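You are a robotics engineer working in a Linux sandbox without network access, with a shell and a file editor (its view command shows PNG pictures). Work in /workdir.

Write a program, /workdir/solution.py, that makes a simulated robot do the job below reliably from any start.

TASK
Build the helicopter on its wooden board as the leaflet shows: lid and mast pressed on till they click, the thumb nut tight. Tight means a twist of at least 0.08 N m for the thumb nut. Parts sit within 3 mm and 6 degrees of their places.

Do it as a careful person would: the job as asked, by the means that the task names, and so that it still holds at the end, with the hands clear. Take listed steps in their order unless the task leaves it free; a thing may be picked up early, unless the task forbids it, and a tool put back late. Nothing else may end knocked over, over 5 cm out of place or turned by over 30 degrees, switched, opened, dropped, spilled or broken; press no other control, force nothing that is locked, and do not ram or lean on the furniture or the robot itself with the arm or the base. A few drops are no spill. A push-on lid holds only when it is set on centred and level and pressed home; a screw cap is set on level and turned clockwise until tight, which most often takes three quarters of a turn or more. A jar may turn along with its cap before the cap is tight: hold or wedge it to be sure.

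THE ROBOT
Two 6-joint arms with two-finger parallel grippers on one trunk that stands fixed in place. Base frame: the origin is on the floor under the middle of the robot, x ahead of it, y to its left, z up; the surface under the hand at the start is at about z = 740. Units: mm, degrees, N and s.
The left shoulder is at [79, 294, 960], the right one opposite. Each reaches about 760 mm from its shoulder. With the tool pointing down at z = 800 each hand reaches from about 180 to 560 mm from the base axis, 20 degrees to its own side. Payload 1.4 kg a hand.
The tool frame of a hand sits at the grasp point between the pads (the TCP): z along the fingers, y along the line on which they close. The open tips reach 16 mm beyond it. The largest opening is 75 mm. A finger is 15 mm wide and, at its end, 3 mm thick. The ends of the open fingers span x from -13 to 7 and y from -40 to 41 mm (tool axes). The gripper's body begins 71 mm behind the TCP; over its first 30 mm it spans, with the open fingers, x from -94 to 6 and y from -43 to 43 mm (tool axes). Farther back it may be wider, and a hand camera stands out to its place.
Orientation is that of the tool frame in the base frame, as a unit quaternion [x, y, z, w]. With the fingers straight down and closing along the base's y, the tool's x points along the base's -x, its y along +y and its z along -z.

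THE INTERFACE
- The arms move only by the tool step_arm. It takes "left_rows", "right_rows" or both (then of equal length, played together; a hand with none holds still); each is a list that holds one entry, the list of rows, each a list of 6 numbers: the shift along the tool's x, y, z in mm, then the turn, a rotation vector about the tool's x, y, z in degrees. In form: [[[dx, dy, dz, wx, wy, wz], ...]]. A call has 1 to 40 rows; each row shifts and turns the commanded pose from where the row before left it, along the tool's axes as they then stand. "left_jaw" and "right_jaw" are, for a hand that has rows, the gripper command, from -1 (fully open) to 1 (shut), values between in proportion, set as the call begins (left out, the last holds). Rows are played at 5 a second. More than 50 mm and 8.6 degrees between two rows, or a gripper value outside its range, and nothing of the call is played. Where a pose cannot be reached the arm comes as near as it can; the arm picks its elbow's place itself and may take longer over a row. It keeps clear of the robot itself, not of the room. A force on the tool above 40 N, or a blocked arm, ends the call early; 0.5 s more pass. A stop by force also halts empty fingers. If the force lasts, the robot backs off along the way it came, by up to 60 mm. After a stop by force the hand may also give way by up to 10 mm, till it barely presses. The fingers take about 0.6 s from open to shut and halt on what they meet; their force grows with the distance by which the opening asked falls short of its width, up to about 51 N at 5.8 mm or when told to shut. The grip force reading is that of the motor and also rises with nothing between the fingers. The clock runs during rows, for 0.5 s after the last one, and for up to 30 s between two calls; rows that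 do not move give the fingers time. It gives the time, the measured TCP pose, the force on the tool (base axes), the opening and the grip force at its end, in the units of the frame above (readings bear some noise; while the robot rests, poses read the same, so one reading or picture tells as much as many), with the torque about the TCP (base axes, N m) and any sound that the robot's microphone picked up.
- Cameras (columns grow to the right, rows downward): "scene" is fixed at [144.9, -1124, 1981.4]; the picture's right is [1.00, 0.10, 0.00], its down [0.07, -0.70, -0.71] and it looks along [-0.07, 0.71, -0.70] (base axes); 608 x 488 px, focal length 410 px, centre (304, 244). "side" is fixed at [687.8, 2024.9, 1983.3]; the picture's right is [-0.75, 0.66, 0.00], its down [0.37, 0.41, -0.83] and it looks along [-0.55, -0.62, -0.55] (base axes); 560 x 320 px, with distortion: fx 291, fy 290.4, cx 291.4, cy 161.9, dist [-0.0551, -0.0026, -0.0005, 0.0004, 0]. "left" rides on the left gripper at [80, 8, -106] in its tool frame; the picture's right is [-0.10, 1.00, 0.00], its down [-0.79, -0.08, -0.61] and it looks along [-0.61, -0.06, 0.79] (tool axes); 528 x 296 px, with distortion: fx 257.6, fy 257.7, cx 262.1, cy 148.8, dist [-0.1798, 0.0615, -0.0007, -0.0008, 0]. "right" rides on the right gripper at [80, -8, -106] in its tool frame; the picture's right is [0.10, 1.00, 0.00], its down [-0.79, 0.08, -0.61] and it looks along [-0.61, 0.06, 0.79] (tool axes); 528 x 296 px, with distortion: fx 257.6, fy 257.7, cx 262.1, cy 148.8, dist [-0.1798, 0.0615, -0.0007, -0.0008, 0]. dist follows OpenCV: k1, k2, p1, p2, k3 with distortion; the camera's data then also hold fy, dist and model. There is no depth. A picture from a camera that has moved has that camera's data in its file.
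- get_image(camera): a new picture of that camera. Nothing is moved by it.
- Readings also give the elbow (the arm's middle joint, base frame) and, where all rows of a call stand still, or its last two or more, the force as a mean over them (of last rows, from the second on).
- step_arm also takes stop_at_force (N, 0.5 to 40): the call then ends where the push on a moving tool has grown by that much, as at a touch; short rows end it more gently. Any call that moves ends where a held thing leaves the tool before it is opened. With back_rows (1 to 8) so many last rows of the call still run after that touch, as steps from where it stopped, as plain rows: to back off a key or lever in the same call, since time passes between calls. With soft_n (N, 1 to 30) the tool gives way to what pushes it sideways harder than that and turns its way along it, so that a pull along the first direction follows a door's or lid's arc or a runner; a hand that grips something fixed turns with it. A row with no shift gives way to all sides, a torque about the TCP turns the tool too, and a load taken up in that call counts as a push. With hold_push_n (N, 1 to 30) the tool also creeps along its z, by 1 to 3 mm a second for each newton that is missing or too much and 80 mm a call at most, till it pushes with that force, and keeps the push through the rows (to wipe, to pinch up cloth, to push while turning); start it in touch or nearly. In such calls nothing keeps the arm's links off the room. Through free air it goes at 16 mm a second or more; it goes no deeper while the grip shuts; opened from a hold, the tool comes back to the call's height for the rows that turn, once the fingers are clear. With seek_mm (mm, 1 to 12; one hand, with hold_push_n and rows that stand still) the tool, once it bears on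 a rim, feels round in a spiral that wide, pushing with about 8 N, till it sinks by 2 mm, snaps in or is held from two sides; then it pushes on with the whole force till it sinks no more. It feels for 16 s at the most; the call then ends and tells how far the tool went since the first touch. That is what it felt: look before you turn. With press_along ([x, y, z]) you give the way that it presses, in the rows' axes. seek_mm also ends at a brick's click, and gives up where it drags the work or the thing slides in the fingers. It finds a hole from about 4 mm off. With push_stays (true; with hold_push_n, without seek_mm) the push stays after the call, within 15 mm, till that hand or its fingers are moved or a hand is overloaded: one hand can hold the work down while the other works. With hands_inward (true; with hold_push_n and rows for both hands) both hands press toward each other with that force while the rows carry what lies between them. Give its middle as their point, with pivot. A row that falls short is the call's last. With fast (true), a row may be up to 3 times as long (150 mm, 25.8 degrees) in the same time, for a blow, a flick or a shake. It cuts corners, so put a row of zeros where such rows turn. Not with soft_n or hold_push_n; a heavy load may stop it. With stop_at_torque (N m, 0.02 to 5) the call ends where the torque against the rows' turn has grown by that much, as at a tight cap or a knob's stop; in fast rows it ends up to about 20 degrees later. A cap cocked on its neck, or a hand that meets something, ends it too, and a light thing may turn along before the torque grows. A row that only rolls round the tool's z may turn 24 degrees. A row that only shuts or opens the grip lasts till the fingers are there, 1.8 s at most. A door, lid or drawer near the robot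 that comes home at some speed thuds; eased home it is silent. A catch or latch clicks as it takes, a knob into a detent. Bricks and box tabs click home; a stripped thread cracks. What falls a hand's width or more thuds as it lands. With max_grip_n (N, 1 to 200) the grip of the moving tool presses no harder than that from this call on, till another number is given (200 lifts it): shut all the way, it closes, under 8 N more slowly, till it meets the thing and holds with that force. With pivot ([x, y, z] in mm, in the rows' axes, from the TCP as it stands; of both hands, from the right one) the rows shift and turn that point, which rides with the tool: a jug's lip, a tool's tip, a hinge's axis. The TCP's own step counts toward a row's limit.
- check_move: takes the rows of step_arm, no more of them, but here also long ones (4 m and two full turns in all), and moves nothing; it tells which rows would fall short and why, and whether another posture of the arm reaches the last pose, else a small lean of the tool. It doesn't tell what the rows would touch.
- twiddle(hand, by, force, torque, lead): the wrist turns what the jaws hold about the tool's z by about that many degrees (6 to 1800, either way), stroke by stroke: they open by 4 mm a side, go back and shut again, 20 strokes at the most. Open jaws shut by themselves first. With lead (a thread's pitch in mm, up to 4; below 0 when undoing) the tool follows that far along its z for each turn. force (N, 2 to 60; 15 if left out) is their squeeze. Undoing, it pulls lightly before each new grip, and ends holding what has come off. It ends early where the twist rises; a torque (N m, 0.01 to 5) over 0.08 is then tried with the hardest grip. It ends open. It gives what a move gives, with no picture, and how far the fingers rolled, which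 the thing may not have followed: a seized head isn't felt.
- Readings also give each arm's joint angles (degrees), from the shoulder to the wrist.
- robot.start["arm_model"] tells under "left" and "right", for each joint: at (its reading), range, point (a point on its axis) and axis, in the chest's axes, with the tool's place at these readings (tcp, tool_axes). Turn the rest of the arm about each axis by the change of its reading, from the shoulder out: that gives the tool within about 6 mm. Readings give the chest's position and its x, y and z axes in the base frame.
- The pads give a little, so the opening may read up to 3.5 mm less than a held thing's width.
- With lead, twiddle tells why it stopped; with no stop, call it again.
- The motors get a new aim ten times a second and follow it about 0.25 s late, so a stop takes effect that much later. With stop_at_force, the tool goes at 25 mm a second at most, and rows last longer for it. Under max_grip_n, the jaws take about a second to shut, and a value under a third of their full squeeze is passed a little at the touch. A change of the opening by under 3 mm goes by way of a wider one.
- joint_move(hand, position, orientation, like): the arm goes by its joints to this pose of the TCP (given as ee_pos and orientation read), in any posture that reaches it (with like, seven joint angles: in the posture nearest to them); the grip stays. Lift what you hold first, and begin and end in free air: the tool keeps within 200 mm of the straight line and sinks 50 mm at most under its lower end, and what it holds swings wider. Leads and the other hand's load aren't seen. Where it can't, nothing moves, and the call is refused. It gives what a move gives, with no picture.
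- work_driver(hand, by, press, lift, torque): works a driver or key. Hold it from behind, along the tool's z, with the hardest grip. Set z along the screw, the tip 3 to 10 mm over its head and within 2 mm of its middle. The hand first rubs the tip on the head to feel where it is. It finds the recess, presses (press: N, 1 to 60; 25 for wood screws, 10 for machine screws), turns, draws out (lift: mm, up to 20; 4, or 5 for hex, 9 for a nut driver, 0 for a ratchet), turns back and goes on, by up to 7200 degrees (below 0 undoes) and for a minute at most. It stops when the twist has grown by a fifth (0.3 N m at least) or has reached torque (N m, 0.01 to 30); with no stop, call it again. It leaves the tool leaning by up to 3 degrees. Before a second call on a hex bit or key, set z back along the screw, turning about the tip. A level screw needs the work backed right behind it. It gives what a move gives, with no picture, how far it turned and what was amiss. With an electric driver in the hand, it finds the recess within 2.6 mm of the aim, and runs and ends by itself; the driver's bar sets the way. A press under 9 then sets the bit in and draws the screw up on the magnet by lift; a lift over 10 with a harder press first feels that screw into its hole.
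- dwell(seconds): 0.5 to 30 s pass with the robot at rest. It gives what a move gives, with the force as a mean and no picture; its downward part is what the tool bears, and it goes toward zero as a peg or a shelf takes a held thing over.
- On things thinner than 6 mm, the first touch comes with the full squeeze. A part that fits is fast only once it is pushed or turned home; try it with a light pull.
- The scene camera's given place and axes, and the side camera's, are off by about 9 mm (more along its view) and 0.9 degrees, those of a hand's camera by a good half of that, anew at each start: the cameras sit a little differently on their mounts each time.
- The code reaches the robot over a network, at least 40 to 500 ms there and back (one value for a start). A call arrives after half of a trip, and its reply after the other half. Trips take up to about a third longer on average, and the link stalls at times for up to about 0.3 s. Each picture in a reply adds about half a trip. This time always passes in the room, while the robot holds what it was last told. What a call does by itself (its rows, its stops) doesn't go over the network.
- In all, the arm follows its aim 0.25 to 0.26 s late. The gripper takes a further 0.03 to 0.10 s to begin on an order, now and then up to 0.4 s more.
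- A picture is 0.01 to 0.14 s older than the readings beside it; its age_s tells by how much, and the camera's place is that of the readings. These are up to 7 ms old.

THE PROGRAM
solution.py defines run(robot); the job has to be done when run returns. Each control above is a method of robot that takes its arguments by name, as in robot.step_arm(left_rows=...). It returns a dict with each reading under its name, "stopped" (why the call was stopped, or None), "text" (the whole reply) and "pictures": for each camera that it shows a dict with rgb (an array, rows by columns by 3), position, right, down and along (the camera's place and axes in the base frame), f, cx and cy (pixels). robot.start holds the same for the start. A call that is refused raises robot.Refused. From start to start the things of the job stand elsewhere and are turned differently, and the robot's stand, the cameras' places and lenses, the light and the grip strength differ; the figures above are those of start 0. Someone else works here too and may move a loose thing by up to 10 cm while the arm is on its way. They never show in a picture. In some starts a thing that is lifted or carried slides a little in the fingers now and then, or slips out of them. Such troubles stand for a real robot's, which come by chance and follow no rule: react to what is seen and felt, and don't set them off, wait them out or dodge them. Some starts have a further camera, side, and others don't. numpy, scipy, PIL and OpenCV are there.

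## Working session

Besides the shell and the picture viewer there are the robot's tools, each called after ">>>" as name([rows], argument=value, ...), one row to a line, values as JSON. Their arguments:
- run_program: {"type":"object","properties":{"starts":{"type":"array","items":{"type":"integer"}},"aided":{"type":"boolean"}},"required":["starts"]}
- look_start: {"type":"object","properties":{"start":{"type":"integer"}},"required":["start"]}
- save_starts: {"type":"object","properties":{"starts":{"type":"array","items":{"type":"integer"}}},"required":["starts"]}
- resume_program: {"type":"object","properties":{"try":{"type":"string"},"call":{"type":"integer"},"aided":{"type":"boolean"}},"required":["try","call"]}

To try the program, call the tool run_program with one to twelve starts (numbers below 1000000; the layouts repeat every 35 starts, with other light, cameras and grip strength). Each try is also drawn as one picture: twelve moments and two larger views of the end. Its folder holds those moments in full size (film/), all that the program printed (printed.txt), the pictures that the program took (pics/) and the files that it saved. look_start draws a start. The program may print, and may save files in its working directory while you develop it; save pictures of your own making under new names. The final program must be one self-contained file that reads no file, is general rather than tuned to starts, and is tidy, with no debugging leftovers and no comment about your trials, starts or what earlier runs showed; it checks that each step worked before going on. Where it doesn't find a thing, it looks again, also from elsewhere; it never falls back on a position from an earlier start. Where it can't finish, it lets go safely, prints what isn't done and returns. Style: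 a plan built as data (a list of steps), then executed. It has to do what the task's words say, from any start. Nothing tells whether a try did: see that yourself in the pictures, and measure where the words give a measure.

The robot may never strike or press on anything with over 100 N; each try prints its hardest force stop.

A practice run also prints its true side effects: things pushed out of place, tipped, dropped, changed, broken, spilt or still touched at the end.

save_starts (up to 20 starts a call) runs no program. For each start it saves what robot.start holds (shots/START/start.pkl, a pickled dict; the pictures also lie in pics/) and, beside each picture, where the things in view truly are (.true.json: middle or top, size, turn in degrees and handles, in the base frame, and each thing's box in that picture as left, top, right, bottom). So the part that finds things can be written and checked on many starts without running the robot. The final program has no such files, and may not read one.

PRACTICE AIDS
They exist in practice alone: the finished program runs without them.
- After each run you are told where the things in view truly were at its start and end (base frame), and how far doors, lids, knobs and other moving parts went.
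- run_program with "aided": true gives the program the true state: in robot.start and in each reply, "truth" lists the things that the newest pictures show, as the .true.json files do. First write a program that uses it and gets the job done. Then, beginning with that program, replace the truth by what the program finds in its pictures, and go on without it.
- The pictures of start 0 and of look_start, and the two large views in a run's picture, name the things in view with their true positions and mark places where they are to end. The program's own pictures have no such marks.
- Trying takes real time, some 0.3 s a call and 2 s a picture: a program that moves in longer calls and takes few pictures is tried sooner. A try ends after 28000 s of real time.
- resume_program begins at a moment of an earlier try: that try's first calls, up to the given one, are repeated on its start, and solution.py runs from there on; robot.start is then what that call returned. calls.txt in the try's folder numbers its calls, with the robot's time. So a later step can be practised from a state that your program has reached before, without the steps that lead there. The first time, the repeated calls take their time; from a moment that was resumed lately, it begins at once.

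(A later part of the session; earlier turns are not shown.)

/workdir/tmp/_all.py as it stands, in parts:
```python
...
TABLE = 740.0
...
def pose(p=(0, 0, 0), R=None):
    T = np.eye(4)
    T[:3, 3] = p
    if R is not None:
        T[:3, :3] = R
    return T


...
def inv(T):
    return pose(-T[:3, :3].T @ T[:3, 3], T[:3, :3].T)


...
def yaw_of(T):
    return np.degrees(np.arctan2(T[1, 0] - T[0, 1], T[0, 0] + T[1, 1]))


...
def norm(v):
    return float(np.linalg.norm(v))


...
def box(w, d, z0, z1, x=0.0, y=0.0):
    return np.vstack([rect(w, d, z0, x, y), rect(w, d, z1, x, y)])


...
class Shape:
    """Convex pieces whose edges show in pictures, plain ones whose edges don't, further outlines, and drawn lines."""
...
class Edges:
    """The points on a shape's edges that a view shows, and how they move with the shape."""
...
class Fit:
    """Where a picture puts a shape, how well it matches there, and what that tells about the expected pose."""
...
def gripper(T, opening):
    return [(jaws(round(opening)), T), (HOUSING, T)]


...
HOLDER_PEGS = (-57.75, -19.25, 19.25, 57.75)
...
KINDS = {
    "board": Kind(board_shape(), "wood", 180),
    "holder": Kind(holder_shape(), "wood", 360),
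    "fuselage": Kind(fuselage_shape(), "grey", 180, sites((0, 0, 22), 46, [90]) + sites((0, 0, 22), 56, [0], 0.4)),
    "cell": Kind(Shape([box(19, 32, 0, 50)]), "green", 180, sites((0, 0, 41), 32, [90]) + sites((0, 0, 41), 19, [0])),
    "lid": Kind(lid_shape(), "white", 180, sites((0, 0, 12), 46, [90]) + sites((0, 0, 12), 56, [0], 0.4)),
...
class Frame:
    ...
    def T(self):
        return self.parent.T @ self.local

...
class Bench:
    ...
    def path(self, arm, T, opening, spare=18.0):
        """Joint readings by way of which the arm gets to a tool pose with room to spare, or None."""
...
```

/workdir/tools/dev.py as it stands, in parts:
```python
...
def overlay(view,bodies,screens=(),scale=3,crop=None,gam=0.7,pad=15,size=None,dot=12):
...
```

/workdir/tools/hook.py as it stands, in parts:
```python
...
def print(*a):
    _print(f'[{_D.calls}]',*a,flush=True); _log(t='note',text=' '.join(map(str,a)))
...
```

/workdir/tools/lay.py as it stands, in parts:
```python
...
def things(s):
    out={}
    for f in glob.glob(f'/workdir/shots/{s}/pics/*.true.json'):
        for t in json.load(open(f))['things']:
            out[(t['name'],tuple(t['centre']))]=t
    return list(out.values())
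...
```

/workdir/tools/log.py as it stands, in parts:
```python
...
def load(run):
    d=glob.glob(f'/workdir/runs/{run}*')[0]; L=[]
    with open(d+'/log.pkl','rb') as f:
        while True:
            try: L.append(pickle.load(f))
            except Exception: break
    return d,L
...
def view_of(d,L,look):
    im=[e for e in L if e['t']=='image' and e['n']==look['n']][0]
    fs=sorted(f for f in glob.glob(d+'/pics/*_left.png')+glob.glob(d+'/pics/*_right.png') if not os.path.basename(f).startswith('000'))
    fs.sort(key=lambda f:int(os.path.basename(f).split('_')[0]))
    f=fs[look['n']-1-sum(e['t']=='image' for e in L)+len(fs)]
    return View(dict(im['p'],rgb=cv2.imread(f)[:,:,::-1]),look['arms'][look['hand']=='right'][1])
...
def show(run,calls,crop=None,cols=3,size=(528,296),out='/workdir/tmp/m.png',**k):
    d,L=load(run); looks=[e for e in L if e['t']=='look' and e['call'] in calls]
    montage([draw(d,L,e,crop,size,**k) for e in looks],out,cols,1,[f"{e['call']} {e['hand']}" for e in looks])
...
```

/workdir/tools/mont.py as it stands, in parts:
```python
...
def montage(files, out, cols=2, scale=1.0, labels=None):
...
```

```bash
cd /workdir; export OMP_NUM_THREADS=1 OPENBLAS_NUM_THREADS=1; python tools/log.py 012_start29 207 232 cfmn | cut -c1-200
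```

```text
207 l 24 p 525.9 264.8 859.1 lag -1.1 -0.6 -1.2 0.8d F 1 -0 -2 w 19.4 
208   l leg16 True m0.66 n238 s1 step 0.2 -0.1 0.1 0.0 -0.0 -0.0 sig 0.4 0.3 0.3 0.1 0.1 0.2
209 l 5 p 545.1 274.4 842.1 lag -0.9 0.1 -0.2 0.3d F -3 -0 1 w 19.4 
210   l holder1 False m0.29 n265 s0 step 0.2 -0.1 0.1 0.1 -0.0 0.0 sig 0.6 0.3 0.5 0.1 0.1 0.1
210   l leg16 True m0.68 n216 s0 step -0.0 -0.1 0.2 -0.0 -0.0 -0.0 sig 0.5 0.4 0.4 0.2 0.1 0.2
211 l 3 p 552.3 277.8 833.6 lag -1.2 -0.8 0.5 0.3d F 0 -1 0 w 19.4 
212 l 2 p 556.3 280.6 827.8 lag -1.2 -0.1 -0.5 0.5d F -4 1 1 w 19.4 
213 l 2 p 558.0 279.9 829.1 lag 0.4 -0.4 0.4 0.3d F -3 0 -0 w 19.4 
214 l 2 p 557.2 279.1 828.1 lag 0.5 -1.2 -0.2 0.2d F 0 -1 1 w 19.4 
215 l 4 p 557.3 278.9 828.1 lag 0.6 -1.4 -0.2 0.2d F -2 -1 2 w 5.4 
216 l 9 p 549.4 277.9 851.6 lag -7.6 -2.3 -11.1 2.5d F 0 -0 -5 w 5.4 
217   l holder1 False m0.10 n273 s1 step 0.6 0.0 -0.1 0.0 -0.0 -0.1 sig 0.7 0.4 0.7 0.2 0.1 0.2
217   l leg15 False m0.19 n242 s1 step 0.2 0.2 -0.7 0.2 0.0 0.1 sig 0.7 0.4 0.6 0.2 0.1 0.2
217   l leg14 False m0.18 n248 s0 step 0.2 -0.0 0.0 0.0 -0.0 -0.0 sig 0.7 0.5 0.7 0.2 0.1 0.3
217   l leg13 False m0.17 n258 s2 step 0.2 -0.3 1.0 -0.1 -0.1 -0.1 sig 0.8 0.5 0.8 0.2 0.1 0.3
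217   l leg16 True m0.83 n81 s6 step -1.0 1.8 0.3 1.7 0.6 1.2 sig 2.2 1.5 1.2 1.0 1.4 0.9
217 ## plan leg left cost -2.5 drop 0 tilt 42 pad [32. -0. 81.] relay None cpu 0
218 l 33 p 600.4 51.3 928.9 lag 43.6 -16.9 41.3 15.2d F 7 -2 14 w 6.1 
219   l board0 False m0.22 n190 s20 step -5.4 2.9 -0.8 0.3 1.1 0.3 sig 1.7 1.8 1.1 0.2 0.3 0.3
219   l red rotor5 False m0.23 n166 s12 step -2.6 7.4 3.2 0.7 -0.0 0.4 sig 2.3 2.3 2.2 0.3 0.2 0.3
219   l blue rotor6 False m0.15 n134 s8 step 3.0 0.1 6.3 0.2 -0.6 -0.1 sig 1.9 2.6 2.3 0.3 0.2 0.3
219   l fuselage2 False m0.03 n81 s1 step 1.6 0.3 -0.8 0.2 -0.2 0.1 sig 1.7 1.6 1.1 0.3 0.3 0.3
219   l mast4 False m0.10 n144 s1 step 0.8 1.0 0.4 0.1 -0.1 0.1 sig 1.3 2.2 1.7 0.3 0.3 0.7
219   l lid3 False m0.10 n366 s1 step -0.5 0.4 0.7 0.1 -0.0 0.1 sig 1.6 1.4 1.1 0.5 0.4 0.4
219   l spacer10 False m0.22 n67 s3 step 2.8 0.7 2.2 0.1 -0.4 -0.1 sig 1.8 1.4 1.3 0.3 0.3 0.3
219   l leg16 False m0.21 n91 s2 step 0.2 0.4 -0.1 0.1 0.2 -0.0 sig 2.2 1.3 1.3 0.8 1.4 0.8
219   l leg16 True m0.73 n93 s3 step -7.7 0.6 2.6 1.0 4.5 0.7 sig 10.5 4.6 5.0 3.6 7.1 3.3
220 r 29 p 543.1 -43.9 959.6 lag 1.0 0.2 1.4 0.4d F -3 0 -1 w 75.0 
221   r lid3 True m0.48 n346 s1 step -0.1 0.2 -0.3 0.0 -0.0 0.0 sig 0.3 0.3 0.4 0.4 0.3 0.4
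221   r leg16 False m0.29 n211 s21 step 13.1 1.2 -0.7 2.2 -9.3 2.2 sig 3.6 3.2 1.4 1.5 2.2 1.9
222 l 19 p 579.2 75.6 888.1 lag 52.7 -7.1 28.9 15.4d F 7 6 14 w 4.8 
223 l 9 p 577.0 74.5 885.1 lag 65.8 -4.8 34.0 19.1d F 9 6 20 w 4.8 
224   l board0 False m0.20 n246 s2 step -0.4 1.2 0.4 -0.0 0.2 0.2 sig 1.6 1.7 1.1 0.2 0.3 0.3
224   l red rotor5 False m0.12 n168 s6 step 3.9 -0.6 5.5 0.3 -0.5 -0.2 sig 2.2 2.2 2.3 0.3 0.3 0.3
224   l fuselage2 False m0.04 n61 s0 step -0.2 -0.2 0.2 -0.0 0.0 -0.0 sig 1.6 1.4 1.1 0.3 0.3 0.3
224   l lid3 False m0.15 n265 s6 step -2.3 2.3 1.6 0.2 0.2 -0.1 sig 1.5 1.3 1.1 0.4 0.4 0.4
224   l spacer10 False m0.20 n69 s10 step 4.2 1.4 3.3 0.2 -0.7 -0.1 sig 1.6 1.4 1.2 0.3 0.3 0.3
224   l leg16 False m0.20 n83 s0 step 1.2 0.3 0.0 0.1 -0.6 0.1 sig 3.1 3.0 0.8 1.5 2.3 1.9
225   r fuselage2 False m0.23 n61 s0 step 0.1 0.1 -0.0 -0.0 0.0 0.0 sig 0.2 0.2 0.3 0.1 0.1 0.1
225   r lid3 False m0.14 n372 s0 step 0.0 0.1 -0.0 0.1 -0.0 0.0 sig 0.3 0.3 0.3 0.3 0.3 0.3
225   r leg16 False m0.14 n207 s1 step 0.2 -0.1 1.2 -0.7 1.5 -0.4 sig 3.6 3.2 1.4 1.5 2.3 1.9
225   l leg16 True m0.86 n82 s12 step 5.2 -6.1 -6.2 -4.0 -2.8 -2.5 sig 10.8 5.0 5.0 3.6 7.3 4.0
225   r leg16 False m0.19 n217 s2 step 6.8 1.4 -1.3 1.5 -4.2 0.5 sig 6.5 4.3 3.5 2.3 4.8 2.9
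226 l 10 p 576.3 72.6 884.3 lag 82.6 -1.9 30.2 24.7d F 11 12 21 w 4.9 
227   l board0 False m0.21 n222 s3 step -1.7 -0.6 0.8 -0.2 0.4 0.2 sig 1.6 1.7 1.1 0.2 0.3 0.3
227   l red rotor5 False m0.18 n172 s12 step -1.9 6.4 4.3 0.6 -0.2 0.3 sig 2.2 2.2 2.3 0.3 0.3 0.3
227   l blue rotor6 False m0.12 n143 s2 step 0.5 2.2 2.8 0.1 -0.3 0.1 sig 1.8 2.5 2.3 0.3 0.3 0.3
227   l fuselage2 False m0.03 n83 s0 step 0.7 -0.0 -0.4 0.0 -0.1 0.1 sig 1.6 1.4 1.1 0.3 0.3 0.3
227   l lid3 False m0.13 n291 s0 step -0.7 -0.0 0.2 -0.1 -0.1 0.0 sig 1.6 1.3 1.1 0.4 0.4 0.4
227   l spacer10 False m0.30 n70 s35 step 6.3 -3.5 3.4 -0.4 -1.1 -0.1 sig 1.6 1.5 1.2 0.3 0.3 0.3
227   l leg16 True m0.32 n81 s6 step -1.9 -1.1 -1.0 -0.1 1.0 -0.1 sig 6.3 4.1 3.4 2.3 4.8 2.9
228   r fuselage2 False m0.22 n56 s0 step 0.0 -0.0 0.0 -0.0 0.0 0.0 sig 0.2 0.2 0.3 0.1 0.1 0.1
228   r lid3 False m0.15 n371 s0 step 0.0 0.0 0.0 0.0 0.0 0.0 sig 0.3 0.2 0.3 0.3 0.3 0.3
228   r leg16 False m0.18 n220 s3 step -4.1 -3.6 0.1 -2.5 3.8 0.9 sig 6.0 4.3 3.4 2.3 4.5 2.9
228   l leg16 True m0.89 n83 s1 step 7.2 0.4 -1.6 0.1 -4.3 0.4 sig 12.4 6.4 5.9 4.3 8.3 4.1
228   r leg16 False m0.19 n207 s3 step 8.4 2.1 -0.3 1.2 -4.0 1.2 sig 5.6 5.0 2.4 2.7 4.8 3.2
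229 l 12 p 576.1 75.1 878.8 lag 98.0 4.1 23.0 29.3d F 9 13 20 w 4.9 
      miss 19.7 -11.7 18.3 -4.0 -7.1 -1.3
230 l 5 p 593.7 73.6 889.5 lag 129.4 6.7 22.9 38.8d F -1 0 2 w 4.8 stopped in row 5 (left hand): the arm was blocked (hand on something outside); the commanded pose is now the measured one
230 ## Trouble: the left arm was stopped: stopped in row 5 (left hand): the arm was blocked (hand on something outside); the commanded pose is now the measured one.
230 ## plan leg left cost -2.9 drop 0 tilt 42 pad [32.  2. 88.] relay None cpu 0
231 l 11 p 557.4 76.5 891.4 lag 2.2 5.7 0.2 1.1d F 6 3 4 w 4.9 
232   l red rotor5 False m0.28 n170 s9 step 1.8 -3.4 -2.0 0.0 0.2 -0.5 sig 0.7 1.2 1.0 0.1 0.2 0.2
232   l leg16 False m0.13 n80 s1 step 1.7 0.5 -0.5 0.6 -1.4 0.6 sig 5.4 4.9 2.2 2.7 4.8 3.2
232   l leg16 True m0.70 n99 s13 step 28.1 16.3 -5.1 10.0 -14.9 4.9 sig 12.4 7.1 5.4 4.6 8.5 4.3
```

```bash
cd /workdir; export OMP_NUM_THREADS=1 OPENBLAS_NUM_THREADS=1; python - <<'E'
import sys; sys.path.insert(0,'tools')
from log import *
d,L=load('012_start29')
print([ (e['call'],e['hand']) for e in L if e['t']=='look' and 205<e['call']<235])
show('012_start29',[208,210,217,219,221,223],cols=2,size=(792,444))
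E
```

```text
[(206, 'right'), (208, 'left'), (210, 'left'), (217, 'left'), (219, 'left'), (221, 'right'), (224, 'left'), (225, 'right'), (227, 'left'), (228, 'right'), (232, 'left'), (234, 'right')]
```

View /workdir/tmp/m.png

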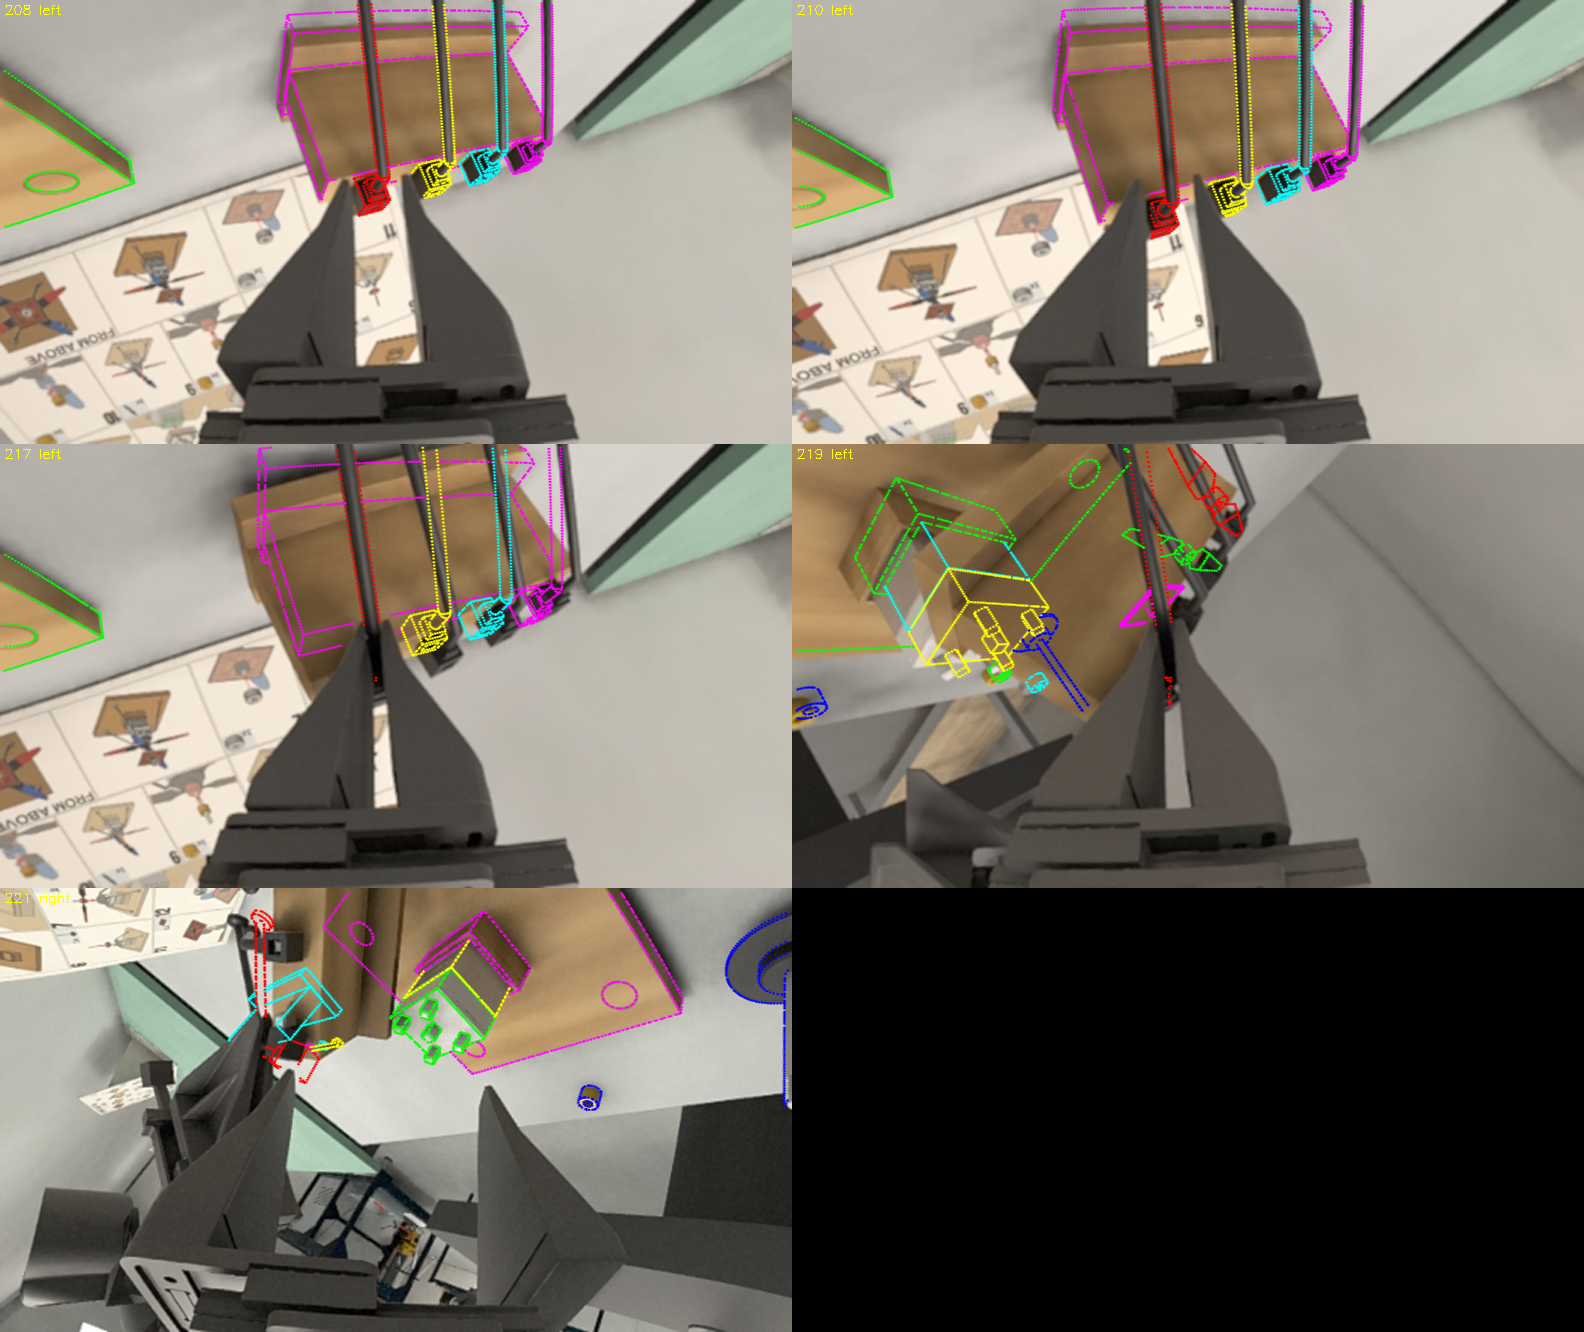

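```bash
cd /workdir; cat tools/fake.py tools/mklay.py tools/lay.py; cat runs/012_start3/calls.txt | sed -n '1,3p;208,210p' | cut -c1-200; ls runs/012_start3/pics | head -8; ls runs/012_start3/pics | tail -4
```

```text
"""Kinematic dry run of the planner on the saved layouts."""
import sys; sys.path.insert(0,'/workdir/tools')
import dev
from dev import *
LAY=pickle.load(open('/workdir/tmp/lay.pkl','rb'))
class Fake:
    def __init__(s,st):
        s.start=st; s.T={h:reading(st,h) for h in('left','right')}; s.w={h:75. for h in s.T}; s.calls=0; s.rows=0; s.pics=0; s.hold={}
    def step_arm(s,**k):
        s.calls+=1; r={'stopped':None,'text':'sound: click'}
        for h in s.T:
            for row in k.get(h+'_rows',[[]])[0]:
                assert norm(row[:3])<=50 and norm(row[3:])<=8.6,row
                s.T[h]=s.T[h]@step_of(np.array(row)); s.rows+=1
            if h+'_jaw' in k: s.w[h]=max((1-k[h+'_jaw'])*37.5,s.hold.get(h,0) if k[h+'_jaw']>0.99 else 0)
            r.update({h+'_ee_pos':s.T[h][:3,3],h+'_orientation':Rotation.from_matrix(s.T[h][:3,:3]).as_quat(),h+'_gripper_width':s.w[h],h+'_ft_force':[0,0,0]})
        return r
def look(self,arm,*w): arm.robot.pics+=1; return [True]*len(w)
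dev.Bench.look=look
_take=dev.take
def take(bench,hold,thing):
    hold.arm.robot.hold[hold.arm.hand]=hold.width; _take(bench,hold,thing)
dev.take=take
_nm=dev.next_move
def nm(bench,thing,step,goal):
    t=time.time(); hold,place=_nm(bench,thing,step,goal)
    held=bench.holding(thing) is hold.arm
    tilt=180-tilt_of(thing.T@hold.grasp) if not bench.holding(thing) else 180-tilt_of(goal@hold.grasp)
    if not held or place is not None:
        print(f"{hold.arm.hand[0].upper()}{hold.cost:.1f}t{tilt:.0f}"+(f"d{hold.drop}" if hold.drop else '')+(f"@{apply(hold.grasp,PAD)[2]:.0f}" if thing.name=='leg' or 'rotor' in thing.name else '')+('>relay' if place is not None else '')+(f"[{time.time()-t:.0f}s]" if time.time()-t>5 else ''),end=' ',flush=True)
    return hold,place
dev.next_move=nm
_path=dev.Bench.path
def why(b,arm,T,opening):
    q=arm.tool.readings_for(T); load=[(arm.load.shape,T@arm.load.local)] if arm.load else []
    mine=dict(zip(['jaws','hous','upper','fore','wrist','load'],gripper(T,opening)+arm.links(q)+load))
    obs=dict(zip([t.name+str(i) for i,t in enumerate(b.resting())]+['leaflet'],b.fixtures())); obs.update(zip(['ojaws','ohous','oupper','ofore','owrist','oload'],b.other(arm).bodies())); obs['trunk']=(TRUNK,np.eye(4))
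    return [f'{i}-{j} {c:.0f}' for i,x in mine.items() for j,y in obs.items() if (j!='trunk' or i not in('upper','fore')) and (c:=clearance([x],[y]))<10],f'margin {arm.chain.margin(q):.0f}'
def path(b,arm,T,opening,spare=18.):
    p=_path(b,arm,T,opening,spare)
    if p is None and spare<18: print('\n   nopath',arm.hand,arm.tool.T[:3,3].round(),why(b,arm,arm.tool.T,opening),'->',T[:3,3].round(),why(b,arm,T,opening))
    return p
dev.Bench.path=path
def setup(s):
    r=Fake(start(s)); b=Bench(r)
    for n,T in LAY[s]:
        t=next(t for t in b.things if t.name==n and not t.known); t.lies_at(T,1,1)
    b.note_spread()
    for a in b.arms: b.park(a)
    return r,b
if __name__=='__main__':
  for s in map(int,sys.argv[1:]):
    t0=time.time(); r,b=setup(s); print(f'\n#{s} board',b.board.T[:2,3],end=' ')
    for step in PLAN:
        print('|',step.part[:4],end=' ')
        try:
            for k in range(5):
                if dev.build(b,step): break
            else: raise Trouble('loop')
        except Trouble as e:
            print('FAIL',e,end=' ')
            spare=[t for t in b.things if t.name==step.part and not t.built]; t=next((t for t in spare if b.holding(t)),spare[0])
            for a in b.arms:
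                a.load=None; q=a.tool.readings_for(a.home); a.command=r.T[a.hand]=a.chain.forward(q); a.tool.read(q)
            t.put(next(x for x in b.things if x.name==step.base),step.at,np.zeros(6)+.1); t.built=t.known=True
    print(f'calls {r.calls} rows {r.rows} pics {r.pics} cpu {time.time()-t0:.0f}')
import sys; sys.path.insert(0,'/workdir/tools')
from dev import *
NAMES={'fuselage':'fuselage','flight cell':'cell','landing leg':'leg','red rotor':'red rotor','blue rotor':'blue rotor','mast spacer':'spacer','solar panel':'panel','fuselage lid':'lid','rotor mast':'mast','thumb nut':'nut','leg holder':'holder','build board':'board'}
out={}
for s in range(35):
    L=[]
    for t in things(s):
        n=NAMES[t['name']]; T=flat(*t['centre'][:2],TABLE,t['yaw'])
        if n=='leg': T=T@flat(-43.5,0,0)
        if n=='board': T=T@flat(0,0,0,90)
        L.append((n,T))
    legs=[T for n,T in L if n=='leg']
    L=[x for x in L if x[0]!='holder']+[('holder',pose(np.mean([T[:3,3] for T in legs],0),legs[0][:3,:3])@flat(0,0,0,180))]
    if not any(n=='board' for n,T in L):
        p=start(s)['pictures']['scene']; v=View(p,camT(p)); best=[]
        for x in (315,365,415,465,515,565):
            for y in (-220,-170,-120,-70,-20,30,80):
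                if clearance([(KINDS['board'].shape,flat(x,y,TABLE-4))],[(KINDS[n].shape,T) for n,T in L])<6: continue
                g=np.array([(x+a,y+b,762) for a in range(-100,101,10) for b in range(-100,101,10)]); uv=v.project(g).round().astype(int)
                c=v.rgb[np.clip(uv[:,1],0,v.size[1]-1),np.clip(uv[:,0],0,v.size[0]-1)]
                wood=((c[:,0]>c[:,2]*1.35)&(c[:,1]>c[:,2]*1.15)).mean()
                f=Fit(v,KINDS['board'].shape,flat(x,y,TABLE),np.diag([14,14,.1,.1,.1,.5])**2)
                best.append((wood+2*f.match,x,y))
        best.sort(reverse=True); print(s,np.round(best[:2],2).tolist(),end=' ')
        L.append(('board',flat(best[0][1],best[0][2],TABLE)))
    if sum(n=='spacer' for n,T in L)<2: L.append(('spacer',flat(300,-560,TABLE)))
    out[s]=L
pickle.dump(out,open('/workdir/tmp/lay.pkl','wb'))
import json,pickle,glob,numpy as np
def things(s):
    out={}
    for f in glob.glob(f'/workdir/shots/{s}/pics/*.true.json'):
        for t in json.load(open(f))['things']:
            out[(t['name'],tuple(t['centre']))]=t
    return list(out.values())
if __name__=='__main__':
  for s in range(35):
    T=things(s)
    st=pickle.load(open(f'/workdir/shots/{s}/start.pkl','rb'))
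    def f(t):
        c=np.array(t['centre'][:2]); dl=np.hypot(*(c-[60,300])); dr=np.hypot(*(c-[60,-300]))
        nm=t['name'].split()[-1] if 'rotor' not in t['name'] else t['name'].replace('rotor','').strip()
        return f"{nm} {c[0]:.0f},{c[1]:.0f},{t['yaw']:.0f}({'L' if dl<dr else 'R'}{min(dl,dr):.0f})"
    print(s,len(st['pictures']),' '.join(f(t) for t in sorted(T,key=lambda t:t['name']) if t['name']!='landing leg'))
  print({t['name']:(t['size'],t['foot_top_z']) for s in range(35) for t in things(s)})
1 2.7 s step_arm
2 2.8 s get_image
3 6.6 s step_arm
208 271.4 s step_arm
209 272.3 s step_arm
210 273.3 s step_arm
000_left.json
000_left.png
000_right.json
000_right.png
000_scene.json
000_scene.png
000_side.json
000_side.png
290_left.json
290_left.png
297_left.json
297_left.png
```

```bash
cd /workdir; export OMP_NUM_THREADS=1 OPENBLAS_NUM_THREADS=1; cat > tmp/holder.py <<'E'
import sys; sys.path.insert(0,'/workdir/tools')
from log import *
from scipy.optimize import minimize
data=[]
for run,hi in (('012_start29',211),('012_start3',260)):
    d,L=load(run)
    for e in L:
        if e['t']=='look' and e['call']<hi and e['things'][1][2]:
            k=int(e['hand']=='right'); a=e['arms']
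            legs=[t[1] for t in e['things'] if t[0]=='leg' and t[2] and abs(t[1][2,3]-TABLE)<2 and norm(t[1][:2,3]-e['things'][1][1][:2,3])<90]
            if norm(a[k][1][:3,3]-e['things'][1][1][:3,3])>420: continue
            v=view_of(d,L,e)
            scr=[(*g,1.5) for g in gripper(a[k][0],a[k][2])[:1]+gripper(a[1-k][0],a[1-k][2])]+[(KINDS['leg'].shape,T,.3) for T in legs]
            H=e['things'][1][1]
            if len(legs)==4: H=pose(np.mean([T[:3,3] for T in legs],0),legs[0][:3,:3]); own=H
            else: H=own
            if len(Edges(v,KINDS['holder'].shape,H,scr).P)>100: data.append((v,H,scr,run,e['call'],inv(H)@e['things'][1][1]))
for x in data: print(x[3],x[4],x[5][:3,3],yaw_of(x[5]).round(1))
pickle.dump([(x[0].rgb,) for x in data][:0],open('/workdir/tmp/x.pkl','wb'))
def shape(p): 
    w,x,l,b,bx,bw,bl=p
    return Shape([box(w,l,b,82,x),box(bw,bl,0,b,bx)],[box(6.5,6.5,82,94,0,y) for y in HOLDER_PEGS],skin=5.)
def cost(p):
    s=shape(p); return -np.mean([Fit(v,s,H,np.diag([.5,.5,.3,.1,.1,.2])**2,scr,start=H).match for v,H,scr,*_ in data])
p=np.array([24,0,160,13,3.7,70,160.]); best=cost(p); print(best)
for it in range(2):
  for i in range(7):
    for dlt in ((-8,-6,-4,-2,2,4,6,8) if it==0 else (-1.5,-.7,.7,1.5)):
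        q=p.copy(); q[i]=(p0:=p[i])+dlt; c=cost(q)
        if c<best: best,keep=c,q
    p=keep if 'keep' in globals() else p
  print(p,best)
ims=[overlay(v,[(shape(p),H)],scr,crop=True,size=(528,296)) for v,H,scr,*_ in data[:9]]
montage(ims,'/workdir/tmp/m.png',3,1,[f'{x[3]} {x[4]}' for x in data[:9]])
E
time python tmp/holder.py
```

```text
012_start29 12 [-1.35  0.36  0.  ] -179.7
012_start29 65 [-0.76  0.16 -0.02] 179.9
012_start29 67 [-0.63  0.21 -0.03] 180.0
012_start29 73 [-0.61  0.16 -0.05] -180.0
012_start29 76 [-0.62  0.15 -0.05] 180.0
012_start29 81 [-0.75  0.09 -0.04] 180.0
012_start29 84 [-0.78  0.08 -0.05] 180.0
012_start29 103 [-0.82  0.07 -0.05] 179.9
012_start29 105 [-0.79  0.09 -0.04] 180.0
012_start29 167 [-0.66  0.05 -0.06] 179.9
012_start29 174 [-0.62  0.02 -0.04] 180.0
012_start29 208 [-0.64  0.05 -0.04] 180.0
012_start29 210 [-0.65  0.05 -0.04] 179.9
012_start3 8 [ 0.34  0.31 -0.  ] -179.9
012_start3 12 [-0.32  0.19 -0.04] 179.7
012_start3 113 [-1.08  0.23 -0.2 ] -179.6
012_start3 115 [-1.03  0.24 -0.19] -179.6
012_start3 120 [-1.    0.26 -0.19] -179.6
012_start3 189 [-0.96  0.27 -0.16] -179.5
012_start3 220 [-0.97  0.27 -0.16] -179.5
012_start3 222 [-0.95  0.28 -0.15] -179.6
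012_start3 229 [-0.94  0.29 -0.15] -179.6
012_start3 251 [-0.92  0.31 -0.15] -179.6
012_start3 253 [-0.87  0.33 -0.1 ] -179.6
012_start3 259 [-0.87  0.32 -0.09] -179.6
-0.42474820186438966
[ 22.    0.  160.   15.   -4.3  66.  160. ] -0.5328514049278885
[ 23.5   0.  160.   13.5  -2.8  65.3 159.3] -0.6108028808399738
real	0m52.810s
user	0m49.891s
sys	0m0.322s
```

View /workdir/tmp/m.png

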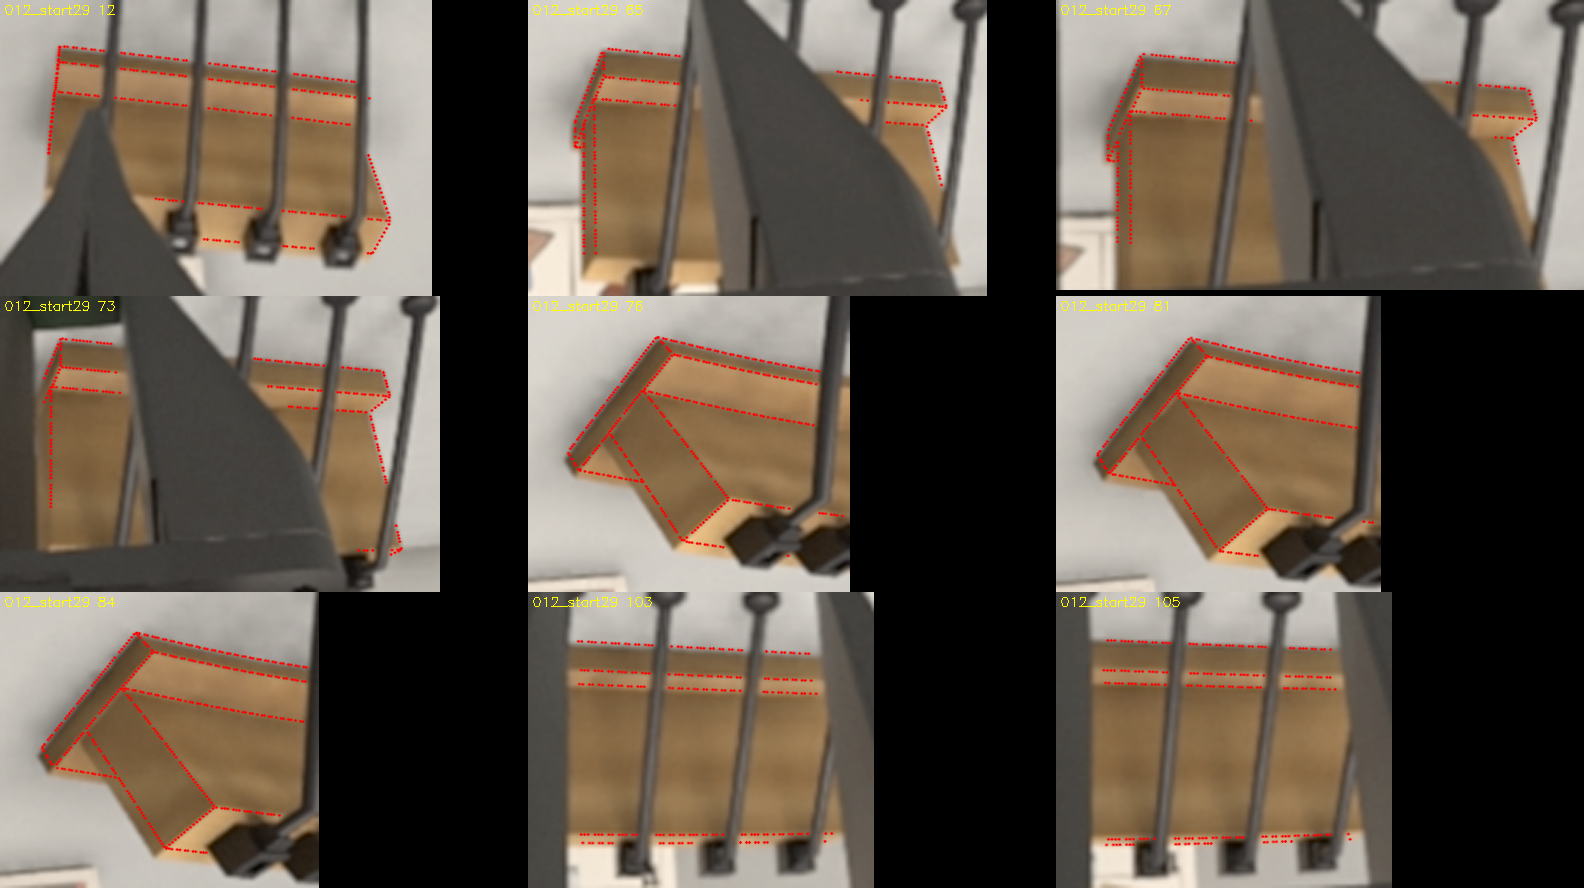

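```bash
cd /workdir; export OMP_NUM_THREADS=1 OPENBLAS_NUM_THREADS=1; sed -i 's/p=np.array(\[24,0,160,13,3.7,70,160.\])/p=np.array([32,-4,160,13.5,-4,68,160.])/; s/((-8,-6,-4,-2,2,4,6,8) if it==0 else (-1.5,-.7,.7,1.5))/((-2,-1,1,2) if it==0 else (-.6,-.3,.3,.6))/; s/data\[:9\]/data[::3]/g; s/^for x in data: print.*//' tmp/holder.py; python tmp/holder.py; python -c "
import sys; sys.path.insert(0,'tools')
from lay import *
print([(t['name'],t['size'],t['centre'],t['yaw']) for t in things(29) if 'leg' in t['name']])"
```

```text
-0.6086423339790916
[ 30.   -3.  160.   13.5  -4.   68.  160. ] -0.6470091935496319
[ 29.4  -3.  160.   13.2  -4.   67.7 159.7] -0.6605228275016363
[('landing leg', [103.0, 16.0, 98.0], [576.0, 396.0, 789.0], 165.0), ('landing leg', [103.0, 16.0, 98.0], [567.0, 359.0, 789.0], 165.0), ('landing leg', [103.0, 16.0, 98.0], [557.0, 323.0, 789.0], 165.0), ('landing leg', [103.0, 16.0, 98.0], [548.0, 286.0, 789.0], 165.0)]
```

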